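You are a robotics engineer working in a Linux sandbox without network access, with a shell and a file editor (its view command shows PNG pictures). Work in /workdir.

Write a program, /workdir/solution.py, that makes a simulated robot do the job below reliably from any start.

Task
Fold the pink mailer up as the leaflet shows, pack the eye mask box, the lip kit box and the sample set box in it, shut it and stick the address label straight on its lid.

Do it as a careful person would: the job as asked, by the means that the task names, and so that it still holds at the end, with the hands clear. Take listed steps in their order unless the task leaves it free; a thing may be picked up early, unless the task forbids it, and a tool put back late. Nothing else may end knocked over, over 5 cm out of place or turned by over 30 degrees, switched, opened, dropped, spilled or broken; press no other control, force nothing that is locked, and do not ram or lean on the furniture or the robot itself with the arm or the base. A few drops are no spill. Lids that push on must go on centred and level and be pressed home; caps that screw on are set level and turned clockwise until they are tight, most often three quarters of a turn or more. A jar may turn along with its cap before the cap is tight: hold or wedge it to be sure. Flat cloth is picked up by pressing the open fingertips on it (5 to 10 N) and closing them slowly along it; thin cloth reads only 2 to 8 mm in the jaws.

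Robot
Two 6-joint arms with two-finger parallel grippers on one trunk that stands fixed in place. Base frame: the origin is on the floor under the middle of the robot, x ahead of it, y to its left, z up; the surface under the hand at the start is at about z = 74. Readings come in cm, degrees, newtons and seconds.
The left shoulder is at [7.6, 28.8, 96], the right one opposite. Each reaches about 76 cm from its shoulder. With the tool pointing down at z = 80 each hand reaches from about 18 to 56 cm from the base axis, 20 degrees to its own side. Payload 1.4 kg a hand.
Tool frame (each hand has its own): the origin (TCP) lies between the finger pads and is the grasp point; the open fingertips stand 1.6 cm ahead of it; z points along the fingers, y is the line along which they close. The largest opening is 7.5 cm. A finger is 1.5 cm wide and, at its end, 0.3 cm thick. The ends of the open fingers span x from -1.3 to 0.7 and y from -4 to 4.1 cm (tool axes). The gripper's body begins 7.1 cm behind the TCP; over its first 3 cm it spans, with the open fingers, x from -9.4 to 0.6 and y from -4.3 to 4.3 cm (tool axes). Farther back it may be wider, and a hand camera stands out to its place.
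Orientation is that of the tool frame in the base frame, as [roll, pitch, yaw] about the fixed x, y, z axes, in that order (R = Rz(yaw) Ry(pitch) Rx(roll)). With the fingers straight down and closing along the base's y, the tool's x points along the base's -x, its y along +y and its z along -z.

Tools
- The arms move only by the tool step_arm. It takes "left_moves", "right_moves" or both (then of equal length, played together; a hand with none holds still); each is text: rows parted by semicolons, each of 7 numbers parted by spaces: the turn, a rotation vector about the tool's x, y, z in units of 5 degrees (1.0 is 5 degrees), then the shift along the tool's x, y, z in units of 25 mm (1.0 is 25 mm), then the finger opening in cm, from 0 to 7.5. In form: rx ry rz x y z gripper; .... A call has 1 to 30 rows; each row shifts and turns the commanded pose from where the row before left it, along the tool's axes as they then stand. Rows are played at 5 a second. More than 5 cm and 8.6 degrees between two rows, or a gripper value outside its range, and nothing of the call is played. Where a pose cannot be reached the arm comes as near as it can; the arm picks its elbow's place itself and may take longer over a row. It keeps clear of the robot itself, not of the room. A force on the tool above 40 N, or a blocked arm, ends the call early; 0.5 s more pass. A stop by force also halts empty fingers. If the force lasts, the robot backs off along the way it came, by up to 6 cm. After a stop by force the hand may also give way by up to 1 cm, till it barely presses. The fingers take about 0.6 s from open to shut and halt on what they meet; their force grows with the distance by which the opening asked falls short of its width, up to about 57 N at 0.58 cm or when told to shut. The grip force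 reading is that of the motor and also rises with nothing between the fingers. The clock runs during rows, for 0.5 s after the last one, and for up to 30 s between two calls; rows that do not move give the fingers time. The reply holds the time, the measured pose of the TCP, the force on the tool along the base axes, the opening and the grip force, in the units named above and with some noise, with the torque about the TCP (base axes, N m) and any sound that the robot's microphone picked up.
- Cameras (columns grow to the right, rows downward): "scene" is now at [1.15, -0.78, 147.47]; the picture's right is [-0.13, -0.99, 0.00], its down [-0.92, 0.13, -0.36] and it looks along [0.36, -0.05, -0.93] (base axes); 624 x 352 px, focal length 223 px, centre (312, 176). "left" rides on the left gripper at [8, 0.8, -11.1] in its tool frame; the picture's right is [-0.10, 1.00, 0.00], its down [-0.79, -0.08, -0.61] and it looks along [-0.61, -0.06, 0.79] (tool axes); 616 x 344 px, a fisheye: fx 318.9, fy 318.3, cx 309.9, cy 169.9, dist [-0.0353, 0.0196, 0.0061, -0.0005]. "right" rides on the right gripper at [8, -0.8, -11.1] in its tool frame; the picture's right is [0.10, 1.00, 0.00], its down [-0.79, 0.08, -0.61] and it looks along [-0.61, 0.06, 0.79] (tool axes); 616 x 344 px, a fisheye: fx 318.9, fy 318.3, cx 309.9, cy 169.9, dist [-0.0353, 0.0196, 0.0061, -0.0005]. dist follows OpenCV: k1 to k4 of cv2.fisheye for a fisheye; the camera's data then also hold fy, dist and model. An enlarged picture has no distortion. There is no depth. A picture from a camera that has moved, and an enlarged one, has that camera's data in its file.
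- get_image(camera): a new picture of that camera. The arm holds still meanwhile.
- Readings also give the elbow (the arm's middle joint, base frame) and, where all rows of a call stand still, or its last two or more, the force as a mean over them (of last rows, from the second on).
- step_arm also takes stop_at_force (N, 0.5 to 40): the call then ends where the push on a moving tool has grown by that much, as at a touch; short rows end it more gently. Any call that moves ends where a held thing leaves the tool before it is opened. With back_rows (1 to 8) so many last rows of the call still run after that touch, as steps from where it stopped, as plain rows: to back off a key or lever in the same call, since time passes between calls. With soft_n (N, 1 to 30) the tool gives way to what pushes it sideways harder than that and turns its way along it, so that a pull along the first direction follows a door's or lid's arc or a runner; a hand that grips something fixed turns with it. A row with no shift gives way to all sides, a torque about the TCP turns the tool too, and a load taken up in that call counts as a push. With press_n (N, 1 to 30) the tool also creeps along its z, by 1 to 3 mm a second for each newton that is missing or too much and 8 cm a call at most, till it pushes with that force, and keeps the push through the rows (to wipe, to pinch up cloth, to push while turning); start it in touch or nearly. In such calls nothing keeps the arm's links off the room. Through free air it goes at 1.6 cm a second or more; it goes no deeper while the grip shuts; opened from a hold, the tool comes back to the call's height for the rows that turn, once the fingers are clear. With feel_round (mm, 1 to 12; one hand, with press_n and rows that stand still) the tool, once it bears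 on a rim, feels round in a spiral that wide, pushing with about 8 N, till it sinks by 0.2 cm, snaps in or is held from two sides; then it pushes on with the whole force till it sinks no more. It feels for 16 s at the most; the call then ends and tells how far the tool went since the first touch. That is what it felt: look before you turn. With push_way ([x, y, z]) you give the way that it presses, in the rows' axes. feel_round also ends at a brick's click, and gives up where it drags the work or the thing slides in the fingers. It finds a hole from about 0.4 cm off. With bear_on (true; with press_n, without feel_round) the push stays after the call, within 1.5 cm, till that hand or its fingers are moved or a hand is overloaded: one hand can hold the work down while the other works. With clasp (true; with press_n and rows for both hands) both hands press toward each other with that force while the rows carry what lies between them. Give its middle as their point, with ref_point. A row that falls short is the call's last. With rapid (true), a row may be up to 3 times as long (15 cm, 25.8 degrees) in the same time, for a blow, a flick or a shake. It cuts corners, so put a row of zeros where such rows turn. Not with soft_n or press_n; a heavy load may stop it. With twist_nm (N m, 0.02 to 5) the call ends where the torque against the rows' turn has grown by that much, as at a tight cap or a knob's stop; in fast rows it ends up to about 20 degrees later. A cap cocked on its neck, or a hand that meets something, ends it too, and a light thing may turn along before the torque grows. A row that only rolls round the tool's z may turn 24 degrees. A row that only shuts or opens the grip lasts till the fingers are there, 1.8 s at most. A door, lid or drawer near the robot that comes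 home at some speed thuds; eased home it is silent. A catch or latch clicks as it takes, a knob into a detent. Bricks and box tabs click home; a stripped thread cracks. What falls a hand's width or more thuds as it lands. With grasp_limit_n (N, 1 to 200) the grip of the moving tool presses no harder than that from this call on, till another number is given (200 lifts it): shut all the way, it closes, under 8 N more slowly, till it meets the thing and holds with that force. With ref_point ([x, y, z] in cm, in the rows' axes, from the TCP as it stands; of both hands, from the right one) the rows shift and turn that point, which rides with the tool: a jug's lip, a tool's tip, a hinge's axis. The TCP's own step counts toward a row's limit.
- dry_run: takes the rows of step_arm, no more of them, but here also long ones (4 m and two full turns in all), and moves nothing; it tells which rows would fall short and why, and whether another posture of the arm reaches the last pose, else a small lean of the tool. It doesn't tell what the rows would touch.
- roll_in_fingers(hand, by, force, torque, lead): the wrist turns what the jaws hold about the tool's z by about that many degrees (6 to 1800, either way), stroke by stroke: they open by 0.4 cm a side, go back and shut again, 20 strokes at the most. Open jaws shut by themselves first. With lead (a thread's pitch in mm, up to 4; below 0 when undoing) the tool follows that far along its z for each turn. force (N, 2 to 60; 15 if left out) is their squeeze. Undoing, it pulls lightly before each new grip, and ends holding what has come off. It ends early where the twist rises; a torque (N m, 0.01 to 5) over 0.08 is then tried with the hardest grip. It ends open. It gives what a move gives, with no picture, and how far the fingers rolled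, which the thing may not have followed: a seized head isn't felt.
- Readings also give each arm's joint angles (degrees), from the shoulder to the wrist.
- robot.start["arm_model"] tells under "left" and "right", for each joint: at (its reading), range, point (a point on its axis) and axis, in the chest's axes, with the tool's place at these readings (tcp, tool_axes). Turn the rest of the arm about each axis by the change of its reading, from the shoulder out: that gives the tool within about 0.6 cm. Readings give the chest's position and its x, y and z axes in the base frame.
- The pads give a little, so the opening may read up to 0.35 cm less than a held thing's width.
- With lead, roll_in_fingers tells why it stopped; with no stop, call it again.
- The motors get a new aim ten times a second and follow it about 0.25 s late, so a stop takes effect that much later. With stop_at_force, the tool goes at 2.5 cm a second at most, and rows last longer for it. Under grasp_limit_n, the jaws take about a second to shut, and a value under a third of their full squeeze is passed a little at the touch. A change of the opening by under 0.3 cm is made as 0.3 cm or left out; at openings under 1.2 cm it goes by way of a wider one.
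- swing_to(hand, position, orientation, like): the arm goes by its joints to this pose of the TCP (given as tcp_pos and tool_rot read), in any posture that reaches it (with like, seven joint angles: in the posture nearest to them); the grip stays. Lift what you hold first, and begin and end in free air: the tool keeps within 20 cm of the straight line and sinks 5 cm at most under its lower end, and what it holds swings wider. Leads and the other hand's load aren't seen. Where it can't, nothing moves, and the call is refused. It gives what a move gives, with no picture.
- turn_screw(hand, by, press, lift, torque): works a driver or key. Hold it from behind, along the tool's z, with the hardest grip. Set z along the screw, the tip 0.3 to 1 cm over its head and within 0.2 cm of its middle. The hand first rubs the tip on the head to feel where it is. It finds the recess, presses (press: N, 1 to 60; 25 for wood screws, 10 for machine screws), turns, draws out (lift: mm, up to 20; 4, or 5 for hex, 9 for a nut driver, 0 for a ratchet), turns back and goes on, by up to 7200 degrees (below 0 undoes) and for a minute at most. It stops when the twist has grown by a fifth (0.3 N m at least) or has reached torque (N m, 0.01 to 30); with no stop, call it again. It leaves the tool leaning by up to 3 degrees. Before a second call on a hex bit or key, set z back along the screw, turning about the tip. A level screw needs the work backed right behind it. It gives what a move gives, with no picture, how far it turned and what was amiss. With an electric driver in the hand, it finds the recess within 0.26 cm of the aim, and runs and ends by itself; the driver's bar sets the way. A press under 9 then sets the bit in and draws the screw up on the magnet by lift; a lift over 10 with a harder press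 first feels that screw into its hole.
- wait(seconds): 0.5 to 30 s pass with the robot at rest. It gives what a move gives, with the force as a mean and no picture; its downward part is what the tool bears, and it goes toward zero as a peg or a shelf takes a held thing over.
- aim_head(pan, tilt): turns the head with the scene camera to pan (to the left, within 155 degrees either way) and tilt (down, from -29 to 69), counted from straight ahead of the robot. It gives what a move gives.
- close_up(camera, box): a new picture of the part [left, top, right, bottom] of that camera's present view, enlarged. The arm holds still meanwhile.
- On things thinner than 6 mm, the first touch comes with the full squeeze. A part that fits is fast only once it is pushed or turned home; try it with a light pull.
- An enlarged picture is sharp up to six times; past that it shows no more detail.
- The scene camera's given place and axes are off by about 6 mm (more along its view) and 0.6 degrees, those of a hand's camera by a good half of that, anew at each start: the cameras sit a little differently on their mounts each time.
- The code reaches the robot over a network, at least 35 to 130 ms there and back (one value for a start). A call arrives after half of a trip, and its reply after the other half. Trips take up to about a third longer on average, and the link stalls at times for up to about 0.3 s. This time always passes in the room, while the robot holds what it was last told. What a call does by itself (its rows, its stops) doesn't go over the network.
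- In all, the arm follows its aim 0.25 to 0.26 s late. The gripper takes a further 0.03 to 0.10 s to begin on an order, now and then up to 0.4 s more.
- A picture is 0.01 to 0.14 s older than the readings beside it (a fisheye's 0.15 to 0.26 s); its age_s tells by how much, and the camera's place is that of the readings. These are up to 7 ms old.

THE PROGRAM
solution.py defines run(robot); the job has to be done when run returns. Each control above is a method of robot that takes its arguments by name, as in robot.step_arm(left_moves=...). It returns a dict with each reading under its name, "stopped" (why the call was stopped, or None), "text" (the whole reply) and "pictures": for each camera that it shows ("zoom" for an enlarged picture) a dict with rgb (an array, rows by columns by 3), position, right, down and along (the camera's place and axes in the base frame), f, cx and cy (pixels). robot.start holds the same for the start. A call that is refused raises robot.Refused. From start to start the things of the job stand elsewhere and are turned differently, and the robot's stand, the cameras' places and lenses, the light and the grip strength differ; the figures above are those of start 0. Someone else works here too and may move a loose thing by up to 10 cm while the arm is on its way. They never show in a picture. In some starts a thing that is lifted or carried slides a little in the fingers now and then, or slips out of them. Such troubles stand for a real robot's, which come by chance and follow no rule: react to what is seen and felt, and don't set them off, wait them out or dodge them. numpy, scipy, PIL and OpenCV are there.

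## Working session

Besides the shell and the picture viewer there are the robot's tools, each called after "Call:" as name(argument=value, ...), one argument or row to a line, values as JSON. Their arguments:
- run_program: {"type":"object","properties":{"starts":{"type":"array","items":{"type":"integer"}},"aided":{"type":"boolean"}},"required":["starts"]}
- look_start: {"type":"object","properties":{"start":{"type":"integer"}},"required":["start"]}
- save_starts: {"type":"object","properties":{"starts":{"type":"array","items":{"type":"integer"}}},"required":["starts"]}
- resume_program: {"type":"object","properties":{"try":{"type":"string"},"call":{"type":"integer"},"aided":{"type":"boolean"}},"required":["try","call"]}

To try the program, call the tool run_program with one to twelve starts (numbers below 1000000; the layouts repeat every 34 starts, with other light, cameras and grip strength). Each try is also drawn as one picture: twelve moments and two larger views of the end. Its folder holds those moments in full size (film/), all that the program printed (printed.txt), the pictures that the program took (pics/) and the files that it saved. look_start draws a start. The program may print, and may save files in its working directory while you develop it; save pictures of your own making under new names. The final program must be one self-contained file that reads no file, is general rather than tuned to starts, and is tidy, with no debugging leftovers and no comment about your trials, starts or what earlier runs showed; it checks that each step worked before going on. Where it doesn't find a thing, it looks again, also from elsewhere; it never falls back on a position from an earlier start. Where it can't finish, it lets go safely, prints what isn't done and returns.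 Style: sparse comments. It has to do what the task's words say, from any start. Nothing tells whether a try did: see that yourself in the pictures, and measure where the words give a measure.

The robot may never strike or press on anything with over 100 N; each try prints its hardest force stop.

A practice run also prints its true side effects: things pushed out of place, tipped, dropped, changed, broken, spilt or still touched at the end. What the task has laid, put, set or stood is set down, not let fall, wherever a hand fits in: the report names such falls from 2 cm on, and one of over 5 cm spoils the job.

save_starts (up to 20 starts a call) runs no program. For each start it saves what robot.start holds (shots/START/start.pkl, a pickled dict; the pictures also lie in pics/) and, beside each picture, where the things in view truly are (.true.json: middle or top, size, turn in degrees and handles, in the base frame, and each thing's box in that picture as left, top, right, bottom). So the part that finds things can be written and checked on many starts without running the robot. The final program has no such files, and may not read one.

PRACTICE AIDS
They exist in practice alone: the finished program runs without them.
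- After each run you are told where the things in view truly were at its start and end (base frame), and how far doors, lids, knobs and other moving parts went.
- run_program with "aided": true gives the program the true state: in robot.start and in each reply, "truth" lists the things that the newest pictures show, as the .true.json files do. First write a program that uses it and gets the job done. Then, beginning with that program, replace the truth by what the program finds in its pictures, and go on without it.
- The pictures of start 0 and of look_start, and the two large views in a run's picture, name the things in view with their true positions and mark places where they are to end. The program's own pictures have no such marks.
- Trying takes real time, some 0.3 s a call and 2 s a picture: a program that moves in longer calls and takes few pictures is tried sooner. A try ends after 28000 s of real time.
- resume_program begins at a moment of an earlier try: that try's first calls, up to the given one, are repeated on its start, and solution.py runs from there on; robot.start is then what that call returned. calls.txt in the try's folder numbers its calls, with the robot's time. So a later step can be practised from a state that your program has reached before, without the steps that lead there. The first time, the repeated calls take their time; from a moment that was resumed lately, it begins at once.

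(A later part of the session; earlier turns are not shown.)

```bash
cd /workdir && cat src/a_geo.py src/b_arm.py
```

```text
"""Fold the pink mailer, pack the three boxes, shut it and stick on the label."""
import re
from collections import namedtuple
from contextlib import suppress

import cv2
import numpy as np
from scipy.optimize import minimize
from scipy.spatial.transform import Rotation

TABLE = 74.0
HANDS = ("left", "right")
X, Y, Z = np.eye(3)
TIP = 1.6 * Z
PINCHED, DOUBLE = 0.1, 0.42
STIFF_ELBOW = 154
DOWN = np.diag([-1.0, 1.0, -1.0])


class Failed(Exception):
    """A step of the job could not be done."""


def V(*a):
    return np.array(a, float)


def unit(v):
    return np.asarray(v, float) / np.linalg.norm(v)


def cs(a):
    return np.cos(np.radians(a)), np.sin(np.radians(a))


def wrap(a, period=360.0):
    return (a + period / 2) % period - period / 2


def turn(v):
    return cv2.Rodrigues(np.radians(np.asarray(v, float)))[0]


def rotvec(R):
    return np.degrees(Rotation.from_matrix(R).as_rotvec())


def rx(a):
    return turn(a * X)


def ry(a):
    return turn(a * Y)


def rz(a):
    return turn(a * Z)


def ori(heading, tilt=0.0, roll=0.0):
    """Fingers tilted from straight down towards the heading, then rolled."""
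    return rz(heading) @ ry(-tilt) @ DOWN @ rz(roll)


def bearing(v):
    return float(np.degrees(np.arctan2(v[1], v[0])))


class Pose(namedtuple("Pose", "p R grip push free", defaults=(None, np.zeros(3), False))):
    """A pose of a hand. push: the force (N) of the fingertips; free: reached by the joints, not in a line."""

    def moved(self, shift):
        return self._replace(p=self.p + shift, push=np.zeros(3))

    def back(self, distance):
        return self.moved(-distance * self.R[:, 2])

    def opened(self, grip):
        return self._replace(grip=grip)

    def pushing(self, push):
        return self._replace(push=push)

    def freely(self):
        return self._replace(free=True)

    def carried(self, before, after):
        """The pose that rides along with a thing (anything with an R and a centre) from one place to the next."""
        Q = after.R @ before.R.T
        return self._replace(p=after.centre + Q @ (self.p - before.centre), R=Q @ self.R)


Block = namedtuple("Block", "centre R half")


def distance(blocks, points):
    """How far each point lies outside the nearest of the blocks."""
    centres, Rs, halves = (np.array(part) for part in zip(*blocks))
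    beyond = np.abs((points - centres[:, None]) @ Rs) - halves[:, None]
    return (np.linalg.norm(np.maximum(beyond, 0), axis=-1) + np.minimum(beyond.max(-1), 0)).min(0)


TRUNK = Block(np.zeros(3), np.eye(3), V(15.5, 42.5, 85.3))


def at(point, R, grip=None, finger=0, push=np.zeros(3)):
    """Pose with a fingertip (finger = +-1) or the middle of both tips at the point."""
    offset = TIP + (finger * grip / 2 * Y if finger else 0)
    return Pose(np.asarray(point, float) - R @ offset, R, grip, push)


def looking_at(point, R, reach):
    """Pose in which a hand's camera shows the point from that far, above the open fingers."""
    return Pose(point - R @ (V(8, 0, -11.1) + reach * unit(V(-0.42, 0, 0.9))), R, 7.5)


def tool(along, closing):
    """Orientation with the fingers pointing along one direction and the tool's y nearest to the other."""
    z = unit(along)
    x = unit(np.cross(closing, z))
    return np.c_[x, np.cross(z, x), z]


class Arm:
    """Kinematics of one arm, with the errors between its readings and its true pose."""
    USED = [0, 1, 3, 4, 5, 6]
    # joint zeros, mount of the arm, mount of the camera (degrees, cm)
    SPREAD = V(1.2, 1.2, 1.2, 1.8, 1.3, 2.2, .3, .3, .3, .6, .6, .05, .3, .3, .3, .25, .25, .25)
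    SAG = V(0, 0.09, 0.15, 0.25, 0.45, 0)
    FRICTION = V(0.3, 0.7, 0.45, 0.45, 0.45, 0.35)
    STIFFNESS = V(1.4, 1.4, 1.4, 0.175, 0.175, 0.175)
    HAND = V(*[(x, y, -8.6, 1.5) for x in (-7.9, -4.4, -0.9) for y in (-3, 0, 3)], (-4.4, 0, -13, 3.3),
             (-4.4, 0, -17, 3.3), (-3, 0, -5, 2.5), (1.5, 0, -13.5, 1), (5, 0, -12.7, 1), (8.5, 0, -12, 1.9))
    FINGER = V((0, 0.2, 1.1, 0.5), (-0.7, 0.4, -0.8, 1.1), (-1.6, 0.6, -3, 1.7))
    # The spheres round the hand that the robot keeps off its own body, y in openings; the last one is the camera.
    GUARD = np.vstack([np.linspace(a, b, 6) for a, b in (
        ((-3.8, 0, -18.4, 4.3), (-6.7, 0, -8.6, 5.4)), ((-6.7, 0, -8.6, 5.4), (-2.3, 0, -8.2, 5.2)),
        ((-2, -0.5, -6, 4.2), (0, -0.5, 0.9, 1.5)), ((-2, 0.5, -6, 4.2), (0, 0.5, 0.9, 1.5)),
        ((0, 0, -14, 2.5), (8.6, 0, -12.5, 2.5)))])

    def __init__(self, name, start):
        model, chest = start["arm_model"][name], V(*start["chest position"])
        self.name = name
        self.side = 1 if name == "left" else -1
        self.zero = np.array(model["at"])[self.USED]
        self.limits = np.array(model["range"])[self.USED]
        self.points = np.array(model["point"])[self.USED] + chest
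        self.axes = np.array([unit(model["axis"][i]) for i in self.USED])
        self.tcp = model["tcp"] + chest
        u, _, vt = np.linalg.svd(np.array(model["tool_axes"]).T)
        self.tool = u @ vt
        self.error = np.zeros(len(self.SPREAD))
        self.q = self.zero.copy()
        self.read(start)
        self.sync(self.read_p, self.read_R)
        self.grip = float(np.clip(self.opening, 0, 7.5))
        self.adrift = False
        self.other = None
        self.rest = at(V(24, 42 * self.side, 100), ori(20 * self.side), 7.5).freely()

    def forward(self, q):
        R, t, points, axes = np.eye(3), np.zeros(3), [], []
        for axis, point, angle in zip(self.axes, self.points, q - self.zero):
            points.append(R @ point + t)
            axes.append(R @ axis)
            Q = turn(axis * angle)
            t = t + R @ (point - Q @ point)
            R = R @ Q
        return R @ self.tcp + t, R @ self.tool, np.array(points), np.array(axes)

    def inverse(self, p, R, q=None, margin=0.0):
        """Joint angles for a pose and how far they miss it."""
        if q is None:
            heading = self.axes[0, 2] * bearing(p - 24 * R[:, 2] - self.points[0])
            q = V(heading, 35, 110, 20, 90, 0)
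        for _ in range(40):
            p1, R1, points, axes = self.forward(q)
            miss = np.r_[p - p1, 20 * cv2.Rodrigues(R @ R1.T)[0].ravel()]
            if np.linalg.norm(miss) < 0.005:
                break
            J = np.r_[np.cross(axes, p1 - points).T, 20 * axes.T]
            step = np.degrees(np.linalg.solve(J.T @ J + 0.3 * np.eye(6), J.T @ miss))
            step *= min(1, 20 / np.abs(step).max())
            q = np.clip(q + step, self.limits[:, 0] + margin, self.limits[:, 1] - margin)
            q[2] = max(q[2], 22)
        return q, float(np.linalg.norm(miss))

    def sag(self, q):
        p, R, points, axes = self.forward(q)
        masses = ((points[1:3].mean(0), 2, 0.9), (points[2:4].mean(0), 3, 1.2),
                  (points[4], 4, 0.4), (p - 11 * R[:, 2], 6, 0.9))
        torque = np.zeros(6)
        for centre, joints, kg in masses:
            torque[:joints] -= 0.098 * kg * np.cross(axes, centre - points)[:joints, 2]
        return self.SAG * (torque - V(0, 7, 0, 0, 0, 0))

    def true_pose(self, q, error=None):
        e = self.error if error is None else error
        p, R = self.forward(q + e[:6] + self.sag(q))[:2]
        Q = turn(e[9:12])
        return self.points[0] + e[6:9] + Q @ (p - self.points[0]), Q @ R

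    def joints_for(self, pose, near=None):
        """Joint readings at which the hand truly has this pose, and by how much it falls short."""
        e, Q = self.error, turn(self.error[9:12])
        p = self.points[0] + Q.T @ (pose.p - self.points[0] - e[6:9])
        q, miss = self.inverse(p, Q.T @ pose.R, None if near is None else near + e[:6], -5.0)
        q = q - e[:6] - self.sag(q)
        return q, miss + np.maximum(0, np.maximum(self.limits[:, 0] + 1.5 - q, q - self.limits[:, 1] + 1.5)).sum()

    def links(self, q):
        """Spheres (centres, radii) along the forearm, the wrist, the hand, its fingers and its camera."""
        p, R, points, _ = self.forward(q)
        hand = p + V((-3.8, 0, -18.4), (-4.4, 0, -9), (-3, 0, -5), TIP, (0, 0, -14), (8.5, 0, -12)) @ R.T
        ends = ((points[2], 6.0, points[3], 6.0), (points[3], 4.7, points[4], 4.7), (hand[0], 4.3, hand[1], 5.3),
                (hand[2], 3.0, hand[3], 0.0), (hand[4], 1.5, hand[5], 1.5))
        spheres = np.vstack([np.linspace(np.r_[a, r], np.r_[b, s], 7) for a, r, b, s in ends])
        return spheres[:, :3], spheres[:, 3]

    def hull(self, q, grip=None):
        """Spheres (centres, radii) that fill the arm from its elbow on; with the fingers if their opening is given."""
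        p, R = self.true_pose(q)
        points, hand = self.forward(q)[2], self.HAND
        if grip is not None:
            hand = np.vstack([hand, *[(self.FINGER + (0, grip / 2, 0, 0)) * (1, k, 1, 1) for k in (-1, 1)]])
        arm = np.vstack([np.linspace(points[2], points[3], 6), np.linspace(points[3], points[4], 3)])
        return np.vstack([arm, p + hand[:, :3] @ R.T]), np.r_[np.full(len(arm), 4.0), hand[:, 3]]

    def outline(self):
        """Spheres (centre, radius) that cover the whole arm as it stands."""
        points = self.forward(self.q)[2]
        upper = np.linspace(np.r_[points[1], 5.5], np.r_[points[2], 7.5], 7)
        return np.vstack([upper, np.c_[self.links(self.q)]])

    def clearance(self, q, blocks, grip=None):
        centres, radii = self.hull(q, grip)
        return (distance(blocks, centres) - radii).min() if blocks else np.inf

    def gap(self, q, other_q):
        (a, r), (b, s) = self.links(q), self.other.links(other_q)
        return (np.linalg.norm(a[:, None] - b, axis=2) - r[:, None] - s).min()

    def room(self, q, grip):
        """How far the arm stays from the trunk, its own upper arm, the table and the ends of its joints' ranges."""
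        p, R, points, _ = self.forward(q)
        centres, radii = self.links(q)
        guard = p + (self.GUARD[:, :3] * (1, grip, 1)) @ R.T
        trunk = distance([TRUNK], np.vstack([centres[:14], guard])) - np.r_[radii[:14] + 1, self.GUARD[:, 3]]
        upper = np.linalg.norm(np.linspace(points[1], points[2], 12) - guard[-1], axis=1) - 7.5
        table = (centres[:, 2] - radii - TABLE)[np.r_[0:21, 28:35]]
        # The force reading runs wild where the elbow is all but shut.
        joints = min(*(q - self.limits[:, 0]), *(self.limits[:, 1] - q), self.limits[2, 1] - 9 - q[2])
        return min(trunk.min(), upper.min(), table.min(), joints / 3)

    def rate(self, poses, blocks=(), other_q=None, floor=0.0):
        """The least room along the poses; below zero where they are out of reach. It stops at the floor."""
        q, worst = None, np.inf
        for pose in poses:
            q, miss = self.joints_for(pose, q)
            worst = min(worst, self.room(q, pose.grip or 0), self.clearance(q, blocks)) if miss < 0.1 else -miss
            if other_q is not None:
                worst = min(worst, self.gap(q, other_q))
            if worst < floor:
                break
        return worst

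    def read(self, reply):
        self.read_p = V(*reply[self.name + "_tcp_pos"])
        self.read_R = Rotation.from_euler("xyz", reply[self.name + "_tool_rot"], degrees=True).as_matrix()
        self.q = self.inverse(self.read_p, self.read_R, np.array(reply[self.name + "_joint angles"])[self.USED], -5.0)[0]
        self.opening, self.squeeze = reply[self.name + "_opening"], reply[self.name + "_gripper_force"]
        self.force = V(*reply[self.name + "_contact_force"])

    def sync(self, p, R):
        self.sent = (p, R)
        self.aim = self.inverse(p, R, self.q, -5.0)[0]
        self.lead, self.push = np.zeros(6), np.zeros(3)

    @property
    def pose(self):
        return Pose(*self.true_pose(self.q), self.opening)

    @property
    def goal(self):
        return Pose(*self.true_pose(self.aim), self.grip, self.push)

    def tip(self, finger=0):
        p, R, opening = self.pose[:3]
        return p + R @ (TIP + finger * opening / 2 * Y)

    def counts(self, way, speed, spin):
        """How many steps each leg of the way takes."""
        legs = zip([self.goal, *way], way)
        return [int(np.ceil(max(np.linalg.norm(b.p - a.p) / speed, np.linalg.norm(rotvec(a.R.T @ b.R)) / spin,
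                                np.linalg.norm(b.push - a.push) / 3.5, 0.5) - 0.02)) for a, b in legs]

    def plan(self, way, counts, blocks):
        """Evenly spaced steps along the way: joint readings, opening and push."""
        last, q, out = self.goal, self.aim, []
        for pose, count in zip(way, counts):
            pose = pose._replace(grip=last.grip) if pose.grip is None else pose
            if pose.free:
                out += self.travel(q, last.grip, pose, blocks)
                last, q = pose, out[-1][0]
                continue
            swing = rotvec(last.R.T @ pose.R)
            for k in np.arange(1, count + 1) / count:
                q, miss = self.joints_for(Pose(last.p + k * (pose.p - last.p), last.R @ turn(k * swing)), q)
                if miss > 3.0:
                    raise Failed(f"the {self.name} hand cannot reach {np.round(pose.p)}")
                out.append((np.clip(q, self.limits[:, 0] + 1.5, self.limits[:, 1] - 1.5),
                            last.grip + k * (pose.grip - last.grip), last.push + k * (pose.push - last.push)))
            last = pose
        return out

    def sweep(self, stops):
        """Joint angles, a row apart, straight from stop to stop."""
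        out = []
        for q, end in zip(stops, stops[1:]):
            hands = [self.forward(q + k * (end - q))[:2] for k in np.linspace(0, 1, 9)]
            fastest = max(max(np.linalg.norm(b[0] - a[0]) / 3.6, np.linalg.norm(rotvec(a[1].T @ b[1])) / 6.5)
                          for a, b in zip(hands, hands[1:]))
            out += list(np.linspace(q, end, int(8 * fastest) + 2)[1:])
        return out

    def travel(self, q, grip, pose, blocks):
        """Steps that take the joints from q to the pose, higher up where something is in the way."""
        low, high = self.limits[:, 0] + 1.5, self.limits[:, 1] - 1.5
        end, miss = self.joints_for(pose)
        if miss > 3.0:
            raise Failed(f"the {self.name} hand cannot reach {np.round(pose.p)}")
        end, wide = np.clip(end, low, high), max(grip, pose.grip)

        def spare(joints):
            return min(self.clearance(joints, blocks, wide), self.gap(joints, self.other.aim), self.room(joints, wide) + 1.5)

        def raised(joints, height, back):
            p, R = self.forward(joints)[:2]
            return self.inverse(p + height * Z - back * R[:, 2], R, joints, 4.0)[0]

        def routes():
            yield []
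            for height, back in ((6, 0), (3, 6), (13, 0), (12, 8), (22, 0)):
                up, down = raised(q, height, back), raised(end, height, back)
                yield from ([down], [up], [up, down], [up, self.joints_for(self.rest)[0], down])

        enough, best = min(2.5, spare(q) - 0.2, spare(end) - 0.2), (-np.inf, None)
        for vias in routes():
            path = self.sweep([q, *vias, end])
            best = max(best, (min(map(spare, path)), path), key=lambda option: option[0])
            if best[0] >= enough:
                break
        grips = np.linspace(grip, pose.grip, len(best[1]) + 1)[1:]
        return [(joints, opening, np.zeros(3)) for joints, opening in zip(best[1], grips)]

    def rows(self, steps):
        """Rows for step_arm; each joint is led by its friction and by the push that it has to give."""
        out = []
        for q, grip, push in steps:
            p, R, points, axes = self.forward(q)
            torque = np.cross(axes, p + R @ TIP - points) / 100 @ np.c_[push, self.push]
            give, before = (torque / self.STIFFNESS[:, None]).T
            self.lead = np.clip(self.lead + 4 * (q - self.aim) + give - before, -self.FRICTION, self.FRICTION)
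            p, R = self.forward(np.clip(q + self.lead + give, self.limits[:, 0] + 0.5, self.limits[:, 1] - 0.5))[:2]
            p0, R0 = self.sent
            swing, shift = rotvec(R0.T @ R), R0.T @ (p - p0)
            part = 1 / max(1, np.linalg.norm(swing) / 8.5, np.linalg.norm(shift) / 4.9)
            p, R = p0 + part * R0 @ shift, R0 @ turn(part * swing)
            row = np.r_[part * swing / 5, part * shift / 2.5, np.clip(grip, 0, 7.5)]
            out.append(" ".join(f"{x:.4f}" for x in row))
            self.sent, self.aim, self.grip, self.push = (p, R), q, grip, push
        return "; ".join(out)


class Rig:
    """The robot, moved and read in true coordinates."""
    HEAD_SPREAD = V(.45, .45, .7, .45, .45, .45)

    def __init__(self, robot):
        self.robot = robot
        self.left, self.right = (Arm(name, robot.start) for name in HANDS)
        self.arms = {"left": self.left, "right": self.right}
        self.left.other, self.right.other = self.right, self.left
        self.obstacles = list
        self.head_error = np.zeros(6)
        self.scene = robot.start["pictures"]["scene"]
        self.reply = robot.start
        self.clicks = 0

    def call(self, name, **args):
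        self.reply = getattr(self.robot, name)(**args)
        for arm in self.arms.values():
            if arm.name + "_tcp_pos" in self.reply:
                arm.read(self.reply)
        return self.reply

    def move(self, ways, speed=3.0, spin=6.5, together=False, **options):
        """Play the ways {arm: [poses]}; speed in cm and spin in degrees a row. together: pose for pose in step."""
        for arm, way in ways.items():
            if arm.adrift and way[0].free:
                self.resync(arm)
        counts = {arm: arm.counts(way, speed, spin) for arm, way in ways.items()}
        if together:
            counts = dict.fromkeys(ways, np.max(list(counts.values()), 0))
        plans = {arm: arm.plan(way, counts[arm], self.obstacles()) for arm, way in ways.items()}
        count, done = max(map(len, plans.values())), 0
        plans = {arm: steps + steps[-1:] * (count - len(steps)) for arm, steps in plans.items()}
        while done < count:
            idle = {arm: [(arm.aim, arm.grip, arm.push)] * 2 for arm in self.arms.values() if arm not in plans}
            reply = self.play({arm: steps[done:done + 30] for arm, steps in plans.items()}, **options)
            short = re.search(r"out of reach[^:]*: row (\d+)", reply["text"])
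            if not reply["stopped"]:
                for arm in plans if short else ():
                    self.resync(arm)
                if max(map(float, re.findall(r"short by ([\d.]+) cm", reply["text"])), default=0) > 2.5:
                    return False
                done += int(short[1]) if short else 30
                continue
            if idle:
                self.play(idle)
            slip = re.search(r"row (\d+)[^:]*: the held thing left", reply["text"])
            if not slip:
                return False
            done += max(int(slip[1]) - 1, 1)
        return True

    def play(self, plans, **options):
        reply = self.call("step_arm", **{arm.name + "_moves": arm.rows(steps) for arm, steps in plans.items()}, **options)
        self.clicks += reply["text"].count("click")
        # A stop sets the commands of both hands to their readings.
        for arm in self.arms.values() if reply["stopped"] else ():
            arm.sync(arm.read_p, arm.read_R)
            arm.adrift = True
        return reply

    def go(self, arm, *way, **options):
        return self.move({arm: way}, **options)

    def grip(self, arm, opening, limit=200):
        """Work the fingers alone and wait for them."""
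        self.play({arm: [(arm.aim, opening, arm.push)] * 2}, grasp_limit_n=limit)
        return arm.opening

    def settle(self, arm, pose):
        """Go to a pose in free air and take out what the joints' friction leaves of the way."""
        self.go(arm, pose)
        for _ in range(2):
            miss = pose.p + pose.R @ TIP - arm.tip()
            if np.linalg.norm(miss) > 0.15:
                self.go(arm, arm.goal.moved(0.6 * miss))

    def resync(self, arm):
        """Command the present pose outright, since rows only add to a command that is no longer known exactly."""
        p, R = arm.forward(arm.q)[:2]
        arm.sync(p, R)
        try:
            self.call("swing_to", hand=arm.name, position=p.tolist(), like=np.insert(arm.q, 2, 0).tolist(),
                      orientation=Rotation.from_matrix(R).as_euler("xyz", degrees=True).tolist())
            arm.adrift = False
        except self.robot.Refused:
            arm.adrift = True

    def hand_view(self, arm):
        return View(self.call("get_image", camera=arm.name)["pictures"][arm.name], self, arm)

    def scene_view(self, centre=None, half=None):
        """The whole scene, or an enlargement that spans half (cm) to each side of the centre."""
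        if centre is None:
            self.scene = self.call("get_image", camera="scene")["pictures"]["scene"]
            return View(self.scene, self)
        whole = View(self.scene, self)
        reach = self.scene["f"] * half / ((centre - whole.eye) @ whole.axes[2]) * whole.size / whole.size[0]
        middle = np.clip(whole.px(centre), reach, whole.size - reach)
        box = np.r_[middle - reach, middle + reach].astype(int).tolist()
        return View(self.call("close_up", camera="scene", box=box)["pictures"]["zoom"], self)
```

```bash
cd /workdir && cat src/f_job.py src/d_model.py src/z_run.py; cat dev/mk.sh dev/final.sh; cat dev/sub.py
```

```text
class Job:
    """The robot and what it knows of the things on the table."""

    def __init__(self, robot):
        self.rig = Rig(robot)
        self.rig.obstacles = self.obstacles
        self.left, self.right = self.rig.left, self.rig.right
        self.m = self.table = self.label = None
        self.wall, self.leaflet, self.cartons = [], [], {}
        self.shift, self.left_y, self.overlap = np.zeros(2), 0.0, 0.45

    def fixtures(self):
        return self.wall + self.leaflet + (self.label.blocks if self.label else [])

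    def things(self):
        return self.fixtures() + [carton.block for carton in self.cartons.values()]

    def obstacles(self):
        return self.things() + (self.m.blocks() if self.m else [])

    def arm(self, side):
        """The arm on that side of the mailer; +1 is its right."""
        return self.right if side > 0 else self.left

    def place(self, x, y, yaw):
        """The mailer at a working place, shifted clear of the things around."""
        return Mailer.lying(*(self.shift + (x, y)), yaw, self.m.angles)

    def park(self, *arms):
        self.rig.move({arm: [arm.rest] for arm in arms})

    def spread_arms(self):
        self.rig.move({arm: [at(V(4, 58 * arm.side, 98), ori(95 * arm.side)).freely()] for arm in (self.left, self.right)})

    def views(self, centre, half):
        """Ever new views of a place: enlarged, past the spread arms, with the head turned, and from the hands."""
        rig = self.rig
        yield rig.scene_view(centre, half)
        self.spread_arms()
        yield rig.scene_view(centre, half)
        for pan in (25, -25, 0):
            rig.call("aim_head", pan=pan, tilt=62)
            yield rig.scene_view()
        arm = self.left if centre[1] > 0 else self.right
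        for offset in ((0, 0), (-8, 12), (-8, -12)):
            spot = V(min(centre[0], 42), centre[1], TABLE + 26) + (*offset, 0)
            pose = at(spot, ori(bearing(spot - arm.points[0]), 20))
            if arm.rate([pose], self.obstacles()) > 2:
                rig.go(arm, pose.freely(), pose)
                yield rig.hand_view(arm)

    def find(self, name, finder, centre, half, enough=0.6):
        for view in self.views(centre, half):
            thing, score = finder(view)
            print("   find", name, round(score, 2))  #D
            if score > enough:
                return thing
        raise Failed(f"the {name} was not found")

    def look(self, free=None, arm=None, shift=1.0, spin=3.0, lift=0.0, half=32):
        """Fit the mailer and its free creases {name: spread} to new pictures; returns how far it has strayed."""
        known, middle = self.m, self.m.rim().mean(0)
        views = [self.rig.scene_view(middle, half)] + ([self.rig.hand_view(arm)] if arm else [])
        fit = fit_creases(views, known, shift, spin, free or {}, lift)
        if fit.share < 0.45:
            views[0] = self.rig.scene_view(middle, 45)
            other = fit_creases(views, Silhouette(views[0], known).best_place(known), 1.5, 4.0, free or {}, lift)
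            fit = other if other.count > 1.25 * fit.count else fit
        self.m = fit.mailer
        seen(self, views, fit, known, free)  #D
        return np.linalg.norm(self.m.centre - known.centre) + abs(wrap(self.m.yaw - known.yaw)) / 6


def map_room(job, view):
    job.table = table = find_table(view)
    job.wall = [Block(table.centre + V(table.half[0] + 5, 0, 30), np.eye(3), V(5, 100, 40))]
    leaflet, share = find_leaflet(view, table)
    if share > 0.5:
        foot = Block(leaflet.centre - 13.3 * Z + 2 * unit(leaflet.R[:, 1] * (1, 1, 0)), rz(bearing(leaflet.R[:, 0])), V(21, 9.7, 0.5))
        job.leaflet = [leaflet, foot]


def calibration_views(job, arm):
    """Pictures of the flat blank from several postures of the arm."""
    m, views = job.m, []
    spots = sorted((m(u, v) for u, v in ((0, 0), (0, 6), (0, 12), (0, 18), (10, 0), (-10, 0))),
                   key=lambda p: np.linalg.norm(p[:2] - (45, 0)))
    for heading, tilt, roll, height in ((15, 10, 0, 15), (75, 12, 0, 10), (45, 30, 55, 9)):
        R = ori(-arm.side * heading, tilt, -arm.side * roll)
        sight = R @ unit(V(-7.4, 0, 12.7))
        poses = (at(p + sight * height / sight[2], R, 7.5) for p in spots)
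        pose = next((pose for pose in poses if arm.rate([pose], job.things(), arm.other.aim) > 0.5), None)
        if pose:
            job.rig.go(arm, pose.freely(), pose)
            views.append(job.rig.hand_view(arm))
    job.park(arm)
    return views


def recast(job, view):
    """Correct the places that were found before the scene camera was calibrated."""
    things = [job.label, *job.cartons.values()]
    pixels = [view.px(thing.centre) for thing in things]
    view.place()
    job.label, *cartons = (thing._replace(centre=view.on_level(px, thing.centre[2])) for thing, px in zip(things, pixels))
    job.cartons = {carton.name: carton for carton in cartons}
    map_room(job, view)


def survey(job):
    """Find everything on the table and calibrate the arms and the cameras against the flat blank."""
    rig = job.rig
    job.spread_arms()
    rig.call("aim_head", pan=0, tilt=62)
    whole = rig.scene_view()
    map_room(job, whole)
    job.label = job.find("address label", find_label, V(38, 42, TABLE + Label.HEIGHT), 34)
    for name in Carton.KINDS:
        locate_carton(job, name)
    job.m = job.find("mailer", find_blank, V(40, 5, TABLE), 60)
    for _ in range(3):
        job.look(shift=1.5, spin=4.0, half=42)
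        views = [rig.scene_view(), rig.scene_view(job.m(0, 7), 42)]
        priors = {None: (np.zeros(6), np.diag(rig.HEAD_SPREAD ** -2.0))}
        for arm in (job.right, job.left):
            own = calibration_views(job, arm)
            priors[arm] = calibrate_camera(arm, own)
            views += own
        # All pictures must show the blank at one place.
        if job.look(half=42) < 0.6:
            fit = fit_mailer(views, job.m, priors=priors)
            print("   calibrated", round(fit.share, 2), len(views), job.left.error[:6], job.right.error[:6])  #D
            if fit.share > 0.4:
                job.m = fit.mailer
                recast(job, whole)
                return
        rig.head_error, job.left.error, job.right.error = np.zeros(6), *np.zeros((2, len(Arm.SPREAD)))
        job.spread_arms()
    raise Failed("the cameras do not agree on the mailer's place")


# The blank in flat coordinates: u along the floor, v towards the lid, z up from the table.
CARD = 0.3
WALL = 6.3


def _panels():
    ear = [(8.98, 6.25), (14.1, 6.25), (14.42, 6.6), (14.42, 10.4), (12.0, 11.72), (8.98, 11.98)]
    wing = [(8.18, 12.4), (9.3, 12.7), (10.4, 13.35), (11.5, 14.35), (12.5, 15.7), (13.5, 17.3),
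            (13.5, 21.25), (8.18, 23.0)]
    tuck = [(7.72, 23.64), (7.72, 27.3), (7.55, 28.1), (7.1, 28.75), (6.5, 29.17), (5.7, 29.32)]

    def flip(outline, a, b=1):
        return [(a * u, b * v) for u, v in outline]

    def both(outline):
        return outline + flip(outline, -1)[::-1]

    # name: parent, point on the crease, its axis, outline
    out = {"floor": (None, (0, 0), (1, 0), both([(9.33, -5.9), (9.33, 5.9)])),
           "front": ("floor", (0, -5.9), (-1, 0),
                     both([(9.0, -5.9), (9.0, -12.12), (1.05, -12.12), (0.85, -11.5), (0.35, -11.1)])),
           "back": ("floor", (0, 5.9), (1, 0), both([(9.0, 5.9), (9.0, 12.19)])),
           "lid": ("back", (0, 12.19), (1, 0), both([(8.18, 12.19), (8.18, 23.64)])),
           "tuck": ("lid", (0, 23.64), (1, 0), both(tuck))}
    for side, k in (("R", 1), ("L", -1)):
        for name, parent, u, outline in (
                ("outer", "floor", 9.33, [(9.33, -6.0), (15.63, -6.0), (15.63, 6.0), (9.33, 6.0)]),
                ("top", "outer" + side, 15.63, [(15.63, -5.6), (16.31, -5.6), (16.31, 5.6), (15.63, 5.6)]),
                ("inner", "top" + side, 16.31, [(16.31, -5.6), (22.42, -5.3), (22.42, 5.3), (16.31, 5.6)]),
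                ("earF", "front", 8.98, flip(ear, 1, -1)), ("earB", "back", 8.98, ear), ("wing", "lid", 8.18, wing)):
            out[name + side] = (parent, (u * k, 0), (0, -k), flip(outline, k))
    return out


PANELS = _panels()
NAMES = list(PANELS)
CORNERS = np.cumsum([0] + [len(panel[3]) for panel in PANELS.values()])


def _carries():
    """carries[i, j]: the crease of panel i moves panel j."""
    out = np.eye(len(NAMES), dtype=bool)
    for j, name in enumerate(NAMES[1:], 1):
        out[:, j] |= out[:, NAMES.index(PANELS[name][0])]
    return out


def _layout():
    ids = np.full((1000, 1000), -1, np.int8)
    for i, name in enumerate(NAMES):
        mask = np.zeros(ids.shape, np.uint8)
        cv2.fillPoly(mask, [np.round((np.array(PANELS[name][3]) + (25, 15)) * 320).astype(np.int32)], 1, shift=4)
        ids[mask > 0] = i
    return ids


CARRIES = _carries()
LAYOUT = _layout()


def panel_at(uv):
    cell = np.clip(np.round((uv + (25, 15)) * 20), 0, 999).astype(int)
    return LAYOUT[cell[..., 1], cell[..., 0]]


def _edge_samples(step=0.6):
    """Rows of: panel, u, v, outward direction, the panel across the crease or -1."""
    rows = []
    for i, name in enumerate(NAMES):
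        outline = np.array(PANELS[name][3])
        for a, b in zip(outline, np.roll(outline, -1, 0)):
            count = max(1, int(np.linalg.norm(b - a) / step))
            normal = unit([(b - a)[1], (a - b)[0]])
            for t in (np.arange(count) + 0.5) / count:
                p = a + (b - a) * t
                out = normal if panel_at(p - 0.15 * normal) == i else -normal
                other = int(panel_at(p + 0.12 * out))
                joined = other >= 0 and (PANELS[NAMES[other]][0] == name or PANELS[name][0] == NAMES[other])
                rows.append((i, *p, *out, other if joined else -1))
    return np.array(rows)


EDGES = _edge_samples()


class Mailer:
    """Pose of the mailer's floor and the angles of its creases."""

    def __init__(self, R, t, angles=None):
        self.R, self.t = R, np.array(t, float)
        self.angles = {**dict.fromkeys(NAMES[1:], 0.0), **(angles or {})}
        frames = {"floor": (self.R, self.t)}
        self.pivots, self.axes = np.zeros((2, len(NAMES), 3))
        for i, name in enumerate(NAMES[1:], 1):
            parent, point, axis, _ = PANELS[name]
            pivot, Q = V(*point, CARD / 2), turn(V(*axis, 0) * self.angles[name])
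            R, t = frames[parent]
            frames[name] = R @ Q, t + R @ (pivot - Q @ pivot)
            self.pivots[i], self.axes[i] = R @ pivot + t, R @ V(*axis, 0)
        self.Rs, self.ts = (np.array(part) for part in zip(*frames.values()))

    @classmethod
    def lying(cls, x, y, yaw, angles=None):
        return cls(rz(yaw), V(x, y, TABLE), angles)

    def __call__(self, u, v, z=0.0):
        return self.t + self.R @ V(u, v, z)

    def __getitem__(self, crease):
        return self.angles[crease]

    def local(self, points):
        return (np.asarray(points) - self.t) @ self.R

    @property
    def yaw(self):
        return bearing(self.R[:, 0])

    @property
    def centre(self):
        """The middle of the back wall's crease, about which the blank balances."""
        return self(0, 5.9)

    def frame(self, panel):
        return self.Rs[NAMES.index(panel)]

    def bent(self, **angles):
        return Mailer(self.R, self.t, {**self.angles, **angles})

    def placed(self, centre, R):
        return Mailer(R, centre - 5.9 * R[:, 1], self.angles)

    def towards(self, other, share):
        """That share of the way to the other's pose and angles."""
        moved = self.placed(self.centre + share * (other.centre - self.centre), turn(share * rotvec(other.R @ self.R.T)) @ self.R)
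        return moved.bent(**{name: a + share * (other[name] - a) for name, a in self.angles.items()})

    def rim(self):
        k = EDGES[::3, 0].astype(int)
        return np.einsum("nij,nj->ni", self.Rs[k, :, :2], EDGES[::3, 1:3]) + self.ts[k]

    def outlines(self):
        """The corners of all panels, panel after panel."""
        return np.vstack([np.array(PANELS[name][3]) @ R.T[:2] + t + CARD / 2 * R[:, 2] for name, R, t in zip(NAMES, self.Rs, self.ts)])

    def on(self, panel, u, v, z=CARD / 2):
        i = NAMES.index(panel)
        return self.Rs[i] @ V(u, v, z) + self.ts[i]

    def blocks(self, *panels):
        out = []
        for name in panels or NAMES:
            outline = np.array(PANELS[name][3])
            low, high = outline.min(0), outline.max(0)
            out.append(Block(self.on(name, *(low + high) / 2), self.frame(name), V(*(high - low) / 2, CARD / 2)))
        return out

    def first_hit(self, eye, points, skip=None):
        """Along the rays from the eye through the points: the nearest panel and its range (1 at the point)."""
        start = np.einsum("kji,kj->ki", self.Rs, eye - self.ts)
        way = (points - eye) @ self.Rs
        reach = (CARD / 2 - start[:, None, 2]) / np.where(np.abs(way[..., 2]) < 1e-6, 1e-6, way[..., 2])
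        hit = panel_at(start[:, None, :2] + reach[..., None] * way[..., :2]) == np.arange(len(NAMES))[:, None]
        if skip is not None:
            hit[skip, np.arange(len(points))] = False
        reach = np.where(hit & (reach > 0), reach, np.inf)
        best = reach.min(0)
        return np.where(np.isfinite(best), reach.argmin(0), -1), best


def let_go(job):
    """Lower a shut hand till it touches, then open both hands and take them out of the way."""
    trouble = (Failed, job.rig.robot.Refused)
    for arm in (job.left, job.right):
        with suppress(*trouble):
            if arm.grip < PINCHED:
                job.rig.go(arm, arm.pose.opened(0).moved((TABLE + 1 - arm.tip()[2]) * Z), speed=0.5, stop_at_force=10)
        with suppress(*trouble):
            release(job, arm, opening=min(arm.opening + 2.5, 7.5))
        with suppress(*trouble):
            job.park(arm)


def run(robot):
    job = Job(robot)
    to_do = {
        "fold the mailer": (survey, choose_places, clear_cartons, fetch_blank, crease_back_wall, raise_front_wall,
                            clamp_walls, left_side, right_side),
        "pack the boxes": (pack,),
        "shut the lid": (fold_wings, tuck_in),
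        "stick on the label": (stick_label,),
    }
    try:
        for name in list(to_do):
            for step in to_do[name]:
                step(job)
            del to_do[name]
    except (Failed, robot.Refused) as reason:
        let_go(job)
        print(f"Stopped: {reason}. Not done: {', '.join(to_do)}.")
    else:
        print("The mailer is folded, packed, shut and labelled.")
#!/bin/bash
# usage: mk.sh [last step]            whole run up to that step
#        mk.sh last first RUNDIR      resume: starts at step 'first' from the checkpoint before it
cd /workdir; cat src/[a-y]_*.py dev/dbg.py > solution.py
python - "$@" <<'P'
import sys,re
a=sys.argv[1:]; src=open('solution.py').read(); exec(src)
names=[s.__name__ for s in STEPS]; last=a[0] if a and a[0]!='-' else None
if len(a)>1:
    path=f"/workdir/runs/{a[2]}/{names[names.index(a[1])-1]}.pkl"; n=load(path,None)[1]; print("resume",a[2],"call",n)
    body=f"drive(robot,{a[1]!r},{last!r},{path!r})"
else: body=f"drive(robot,None,{last!r})"
open('solution.py','a').write(f"def run(robot):\n    {body}\n")
P
#!/bin/bash
cd /workdir; cat src/[a-x]_*.py src/z_run.py | grep -v '#D$' > solution.py; python -m pyflakes solution.py 2>/dev/null; python -c "import solution" && wc solution.py; grep -nE "\b(see|peek|lseen|seen|tell|spy|brief|truth|NCALL|label_droop)\(|#D" solution.py
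def sub(f,a,b,n=1):
    f='/workdir/src/'+[x for x in __import__('os').listdir('/workdir/src') if x.startswith(f)][0]
    s=open(f).read(); assert s.count(a)>=1,(f,a); open(f,'w').write(s.replace(a,b) if n==0 else s.replace(a,b,n))
def fn(f,name,text,kind="def "):
    """replace a top-level def"""
    import re,os
    f='/workdir/src/'+[x for x in os.listdir('/workdir/src') if x.startswith(f)][0]
    s=open(f).read(); a=re.search(r'^'+kind+name+r'\b',s,re.M).start(); m=re.search(r'\n\n\n',s[a:]); b=a+m.end() if m else len(s)
    open(f,'w').write(s[:a]+(text.strip('\n')+'\n\n\n' if text.strip() else '')+s[b:])
def meth(f,name,text):
    """replace a method"""
    import re,os
    f='/workdir/src/'+[x for x in os.listdir('/workdir/src') if x.startswith(f)][0]
    s=open(f).read(); a=re.search(r'^    def '+name+r'\(',s,re.M).start(); m=re.search(r'\n\n(?=    def |    @|\n)',s[a:]); b=a+m.start()
    open(f,'w').write(s[:a]+text.strip('\n')+s[b:])
```

```bash
cd /workdir && cp solution.py dev/final_106.py && dev/mk.sh - && tail -3 solution.py && cat dev/dbg.py | head -120
```

```text
    cv2.imwrite(f"fit{NCALL[0]:03d}.jpg",im); return v
def run(robot):
    drive(robot,None,None)


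import pickle, json, time, traceback
np.set_printoptions(suppress=True,linewidth=200,precision=2)
TRUE={"front wall":"front","back wall":"back","lid":"lid","tuck flap":"tuck"}
for s_,k_ in (("left","L"),("right","R")):
    for a_,b_ in (("outer wall","outer"),("wall top","top"),("inner wall","inner"),("front ear","earF"),("back ear","earB"),("lid wing","wing")): TRUE[s_+" "+a_]=b_+k_
def things(r):
    t=r.get("truth") or []
    return t.get("things",[]) if isinstance(t,dict) else t
def truth(r):
    out={}
    for t in things(r):
        if "now" in t and t["name"][12:] in TRUE: out[TRUE[t["name"][12:]]]=t["now"]
        if t["name"]=="pink mailer": out["M"]=(t["centre"],t["yaw"],t["tilt"])
    if "M" in out:
        c,yaw=V(*out["M"][0]),out["M"][1]
        for t in things(r):
            n=TRUE.get(t["name"][12:],""); w={"B":"back","F":"front"}.get(n[3:4])
            if n[:3]=="ear" and w not in out and out.get(n,0)>80 and "centre" in t:
                p=(V(*t["centre"])-c)@rz(yaw); out[w+"~"]=round(bearing((abs(p[1])-5.9,p[2]))-40.6)
    return out
def draw(view,m,color=(0,255,0),im=None):
    if im is None: im=np.ascontiguousarray(view.pic["rgb"][:,:,::-1]).copy()
    for i,n in enumerate(NAMES):
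        poly=np.array(PANELS[n][3]); pts=np.concatenate([np.linspace(a,b,8) for a,b in zip(poly,np.roll(poly,-1,0))])
        P=np.c_[pts,np.full(len(pts),0.15)]@m.Rs[i].T+m.ts[i]
        if ((P-view.eye)@view.axes[2]).min()<0.5: continue
        cv2.polylines(im,[np.round(view.px(P)*8).astype(np.int32)],True,color,1,cv2.LINE_AA,3)
    return im
class Fake:
    def __init__(s,start): s.start=start
def dump(obj,path,robot):
    class P(pickle.Pickler):
        def persistent_id(s,o):
            if o is robot: return "robot"
            if isinstance(o,type) and globals().get(o.__name__) is o: return o.__name__
    P(open(path,"wb")).dump(obj)
def load(path,robot):
    class U(pickle.Unpickler):
        def persistent_load(s,n): return robot if n=="robot" else globals()[n]
    return U(open(path,"rb")).load()
def save(job,name):
    r=job.rig; reply=r.reply; r.reply=dict(reply); dump((job,NCALL[0]),name+".pkl",r.robot); r.reply=reply
    print("SAVED",name,"call",NCALL[0],"t",r.reply.get("time_s"))
def restore(robot,path):
    job,NCALL[0]=load(path,robot); return job
NCALL=[0]; LAST={}; label_droop=[None]
_call=Rig.call
STD=("time_s","left_","right_","left joints","right joints","chest","head pan")
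def _logged(self,name,**a):
    NCALL[0]+=1; r=_call(self,name,**a)
    if name in("get_image","close_up"):
        if (a.get("camera")=="scene") or not LAST: LAST.clear()
        LAST.update(truth(r))
    else:
        LAST.clear()
        for l in r["text"].split("\n"):
            if l and not l.startswith(STD+("stops so far",)): print("   NOTE",NCALL[0],l[:260])
    return r
Rig.call=_logged
def tell(job,arm,tag="",finger=0):
    g=arm.goal; off=TIP+finger*g.grip/2*Y
    print(f"   {tag} [{NCALL[0]}] {arm.name} tip",job.m.local(arm.tip(finger)),"goal",job.m.local(g.p+g.R@off),"F",arm.force@job.m.R,"open",arm.opening)
def brief(t): return " ".join(f"{k}={x}" for k,x in sorted(t.items()) if k=="M" or abs(x)>2).replace(", ",",").replace(".0 "," ")
def see(job,tag="",uvz=(0,5,3),half=32):
    v=job.rig.scene_view(job.m(*uvz),half); print("   SEE",NCALL[0],tag,brief(truth(job.rig.reply))); return v
def peek(job,arm,tag=""):
    v=job.rig.hand_view(arm); print("   PEEK",NCALL[0],tag,brief(truth(job.rig.reply))); return v
def seen(job,views,fit,known,free):
    m=fit.mailer; t=dict(LAST); M=t.pop("M",None); free=free or {}
    err=f"err {m.t[:2]-M[0][:2]} {wrap(m.yaw-M[1]):.0f} z{M[0][2]-74.1:.1f} tilt{M[2]}" if M else ""
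    print(f"   LOOK {NCALL[0]} ({m.t[0]:.1f},{m.t[1]:.1f},{m.yaw:.0f}) moved {(m.t-known.t)[:2].round(1)} {wrap(m.yaw-known.yaw):.0f} share {fit.share:.2f}/{fit.count}",err,
          " ".join(f"{k}={m[k]:.0f}/{t[k]:.0f}" if k in t else f"{k}={m[k]:.0f}" for k in free),"|",brief({k:x for k,x in t.items() if k not in free and abs(x-m.angles.get(k,0))>4}))
    cv2.imwrite(f"fit{NCALL[0]:03d}.jpg",np.hstack([cv2.resize(draw(v,m),(624,352)) for v in views]))
def ltruth(job): return [(t["centre"],t["yaw"],t["tilt"]) for t in things(job.rig.reply) if t["name"]=="address label"]
_print=print; LOGF=[None]
def print(*a,**k):
    if LOGF[0]: _print(*a,**k,file=LOGF[0],flush=True)
    if not LOGF[0] or str(a[0]).startswith(("FAILED","DONE")): _print(*a,**k)
def drive(robot,first=None,last=None,path=None):
    LOGF[0]=open("log.txt","w")
    job=restore(robot,path) if path else Job(robot); names=[s.__name__ for s in STEPS]
    for step in STEPS[names.index(first) if first else 0:names.index(last)+1 if last else None]:
        print("STEP",step.__name__)
        try: step(job)
        except Exception as e:
            print("FAILED",step.__name__,repr(e),"call",NCALL[0],[f"{f.name}:{f.lineno}" for f in traceback.extract_tb(e.__traceback__)][-4:]); save(job,"failed")
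            try: see(job,"failed")
            except Exception: pass
            return job
        save(job,step.__name__)
    print("DONE")
    return job
def dlabel(v,l,c=(0,255,0),im=None):
    if im is None: im=np.ascontiguousarray(v.pic["rgb"][:,:,::-1]).copy()
    cv2.polylines(im,[np.round(v.px(np.array([l(a*3.5,b*4.75) for a,b in ((1,1),(1,-1),(-1,-1),(-1,1))]))*8).astype(np.int32)],True,c,1,cv2.LINE_AA,3); return im
def lseen(job,v,l,share,exp=None):
    print("   LABEL",NCALL[0],l.centre,round(bearing(l.R[:,0]),1),"share",round(share,2),*(["off",(l.centre-exp.centre)@exp.R,label_droop[0]] if exp else []),ltruth(job))
    if v: cv2.imwrite(f"fit{NCALL[0]:03d}.jpg",dlabel(v,l))
def spy(job,arm,point,half=6,tag=""):
    rig=job.rig; whole=rig.hand_view(arm); reach=319*half/np.linalg.norm(point-whole.eye)*whole.size/whole.size[1]
    mid=np.clip(whole.px(point),reach,whole.size-reach); box=np.r_[mid-reach,mid+reach].astype(int).tolist()
    v=View(rig.call("close_up",camera=arm.name,box=box)["pictures"]["zoom"],rig,arm); o=arm.other
    print("   SPY",NCALL[0],tag,"tip",job.m.local(o.tip()),"goal",job.m.local(o.goal.p+o.goal.R@TIP),"open",o.opening,brief(truth(rig.reply)))
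    im=draw(v,job.m); p,R=o.pose[:2]
    for k in(-1,1):
        P=p+V((0.6,k*o.opening/2,-3),(0.6,k*o.opening/2,1.6),(-0.5,k*o.opening/2,1.6),(-3.9,k*o.opening/2,-2))@R.T
        cv2.polylines(im,[np.round(v.px(P)*8).astype(np.int32)],False,(0,255,255),1,cv2.LINE_AA,3)
    cv2.imwrite(f"fit{NCALL[0]:03d}.jpg",im); return v
```

Call:
run_program(
  starts=[106,108],
  aided=true,
)

```text
start 106: the program ran to its end; ended at 682 s after 318 calls; force stops 0; side effects: none; picture: runs/107_start106/film.png
truly, at the start (base frame, cm): pink mailer middle [36.6, -5.0, 74.1], turned -91.0 degrees; eye mask box middle [46.0, -43.1, 74.8], turned -52.0 degrees; pink mailer inside top [37.0, -5.0, 74.3], turned -91.0 degrees; lip kit box middle [29.1, -38.5, 74.8], turned -45.0 degrees; sample set box middle [51.3, -26.4, 74.8], turned 76.0 degrees; address label middle [39.3, 32.5, 81.5], turned -111.0 degrees; pink mailer right inner wall middle [36.3, -24.4, 74.1], turned to 0.0 degrees (shut 90.0, open 0.0); pink mailer left front ear middle [27.9, 6.7, 74.1], turned to -0.0 degrees (shut 90.0, open 0.0); pink mailer right wall top middle [36.4, -21.0, 74.1], turned to 0.0 degrees (shut 90.0, open 0.0); pink mailer right front ear middle [27.5, -16.5, 74.1], turned to -0.0 degrees (shut 90.0, open 0.0); pink mailer front wall middle [27.6, -4.9, 74.1], turned to 0.0 degrees (shut 90.0, open 0.0); pink mailer right outer wall middle [36.4, -17.5, 74.1], turned to -0.0 degrees (shut 90.0, open 0.0); pink mailer left outer wall middle [36.9, 7.5, 74.1], turned to -0.0 degrees (shut 90.0, open 0.0); pink mailer left wall top middle [36.9, 11.0, 74.1], turned to 0.0 degrees (shut 90.0, open 0.0); pink mailer left inner wall middle [37.0, 14.4,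 74.1], turned to 0.0 degrees (shut 90.0, open 0.0); pink mailer left back ear middle [45.8, 6.4, 74.1], turned to 0.0 degrees (shut 90.0, open 0.0)
truly, at the end (base frame, cm): pink mailer middle [43.8, 6.7, 74.1], turned -82.0 degrees; address label middle [44.0, 5.0, 80.4], turned -82.0 degrees; label feeder middle [42.6, 31.2, 77.7], turned -111.0 degrees; pink mailer left wall top middle [42.5, 15.6, 80.5], turned to 83.0 degrees (shut 90.0, open 0.0); pink mailer left front ear middle [39.2, 15.2, 77.2], turned to 89.5 degrees (shut 90.0, open 0.0); pink mailer left outer wall middle [42.5, 16.0, 77.3], turned to 89.6 degrees (shut 90.0, open 0.0); pink mailer left inner wall middle [42.6, 15.3, 77.4], turned to 96.3 degrees (shut 90.0, open 0.0); pink mailer left lid wing middle [42.8, 14.3, 78.0], turned to 103.1 degrees (shut 90.0, open 0.0); mailer leaflet middle [63.4, 36.2, 87.3], turned -90.0 degrees
truly, parts that move: pink mailer right inner wall turns from 90 (shut) to 0 (open) degrees: 0 at the start, 0 to 102 on the way, 98 at the end; pink mailer left front ear turns from 90 (shut) to 0 (open) degrees: -0 at the start, -0 to 145.6 on the way, 89.5 at the end; pink mailer right wall top turns from 90 (shut) to 0 (open) degrees: 0 at the start, 0 to 98.7 on the way, 81.2 at the end; pink mailer right front ear turns from 90 (shut) to 0 (open) degrees: -0 at the start, -0 to 172 on the way, 89.5 at the end; pink mailer front wall turns from 90 (shut) to 0 (open) degrees: 0 at the start, 0 to 89.4 on the way, 89.2 at the end; pink mailer right outer wall turns from 90 (shut) to 0 (open) degrees: -0 at the start, -4.8 to 90.4 on the way, 89.6 at the end; pink mailer left outer wall turns from 90 (shut) to 0 (open) degrees: -0 at the start, -0 to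 90.4 on the way, 89.6 at the end; pink mailer left wall top turns from 90 (shut) to 0 (open) degrees: 0 at the start, 0 to 97.9 on the way, 83 at the end
DONE

start 108: the program ran to its end; ended at 644 s after 309 calls; force stops 0; side effects: none; picture: runs/107_start108/film.png
truly, at the start (base frame, cm): pink mailer middle [23.9, 6.4, 74.1], turned -94.0 degrees; eye mask box middle [40.1, -33.2, 74.8], turned -136.0 degrees; pink mailer inside top [24.3, 6.4, 74.3], turned -94.0 degrees; lip kit box middle [24.3, -38.7, 74.8], turned -130.0 degrees; sample set box middle [33.4, -16.1, 74.8], turned 48.0 degrees; address label middle [30.5, 43.0, 81.5], turned -116.0 degrees; pink mailer back wall middle [32.9, 5.8, 74.1], turned to -0.0 degrees (shut 90.0, open 0.0); pink mailer right inner wall middle [22.5, -12.9, 74.1], turned to 0.0 degrees (shut 90.0, open 0.0); pink mailer right back ear middle [32.0, -5.8, 74.1], turned to 0.0 degrees (shut 90.0, open 0.0); pink mailer right lid wing middle [41.1, -5.3, 74.1], turned to 0.0 degrees (shut 90.0, open 0.0); pink mailer right wall top middle [22.8, -9.5, 74.1], turned to 0.0 degrees (shut 90.0, open 0.0); pink mailer front wall middle [14.9, 7.1, 74.1], turned to -0.0 degrees (shut 90.0, open 0.0); pink mailer right outer wall middle [23.0, -6.0, 74.1], turned to -0.0 degrees (shut 90.0, open 0.0); pink mailer left back ear middle [33.6, 17.4, 74.1], turned to 0.0 degrees (shut 90.0, open 0.0); pink mailer left outer wall middle [24.7, 18.9, 74.1], turned to -0.0 degrees (shut 90.0, open 0.0); pink mailer lid middle [41.8, 5.2, 74.1], turned to -0.0 degrees (shut 90.0, open 0.0)
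truly, at the end (base frame, cm): pink mailer middle [43.1, -1.6, 74.1], turned -109.0 degrees; address label middle [42.3, -3.7, 80.4], turned -108.0 degrees; label feeder middle [33.7, 41.5, 77.7], turned -116.0 degrees; mailer leaflet middle [58.1, 40.4, 87.3], turned -91.0 degrees; pink mailer right wall top middle [40.2, -10.2, 80.5], turned to 82.7 degrees (shut 90.0, open 0.0); pink mailer right outer wall middle [40.1, -10.5, 77.3], turned to 89.6 degrees (shut 90.0, open 0.0); pink mailer right front ear middle [37.1, -9.1, 77.2], turned to 89.5 degrees (shut 90.0, open 0.0); pink mailer right inner wall middle [40.3, -9.8, 77.4], turned to 96.6 degrees (shut 90.0, open 0.0); pink mailer right lid wing middle [40.7, -8.9, 77.9], turned to 103.0 degrees (shut 90.0, open 0.0)
truly, parts that move: pink mailer back wall turns from 90 (shut) to 0 (open) degrees: -0 at the start, -1.2 to 137.9 on the way, 91 at the end; pink mailer right inner wall turns from 90 (shut) to 0 (open) degrees: 0 at the start, 0 to 103.7 on the way, 96.6 at the end; pink mailer right back ear turns from 90 (shut) to 0 (open) degrees: 0 at the start, -2.8 to 155.3 on the way, 89.5 at the end; pink mailer right lid wing turns from 90 (shut) to 0 (open) degrees: 0 at the start, 0 to 172 on the way, 103 at the end; pink mailer right wall top turns from 90 (shut) to 0 (open) degrees: 0 at the start, 0 to 99.4 on the way, 82.7 at the end; pink mailer front wall turns from 90 (shut) to 0 (open) degrees: -0 at the start, -0 to 89.5 on the way, 89.4 at the end; pink mailer right outer wall turns from 90 (shut) to 0 (open) degrees: -0 at the start, -0 to 90.4 on the way, 89.6 at the end; pink mailer left back ear turns from 90 (shut) to 0 (open) degrees: 0 at the start, -0.1 to 162.8 on the way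, 90.6 at the end
DONE
```

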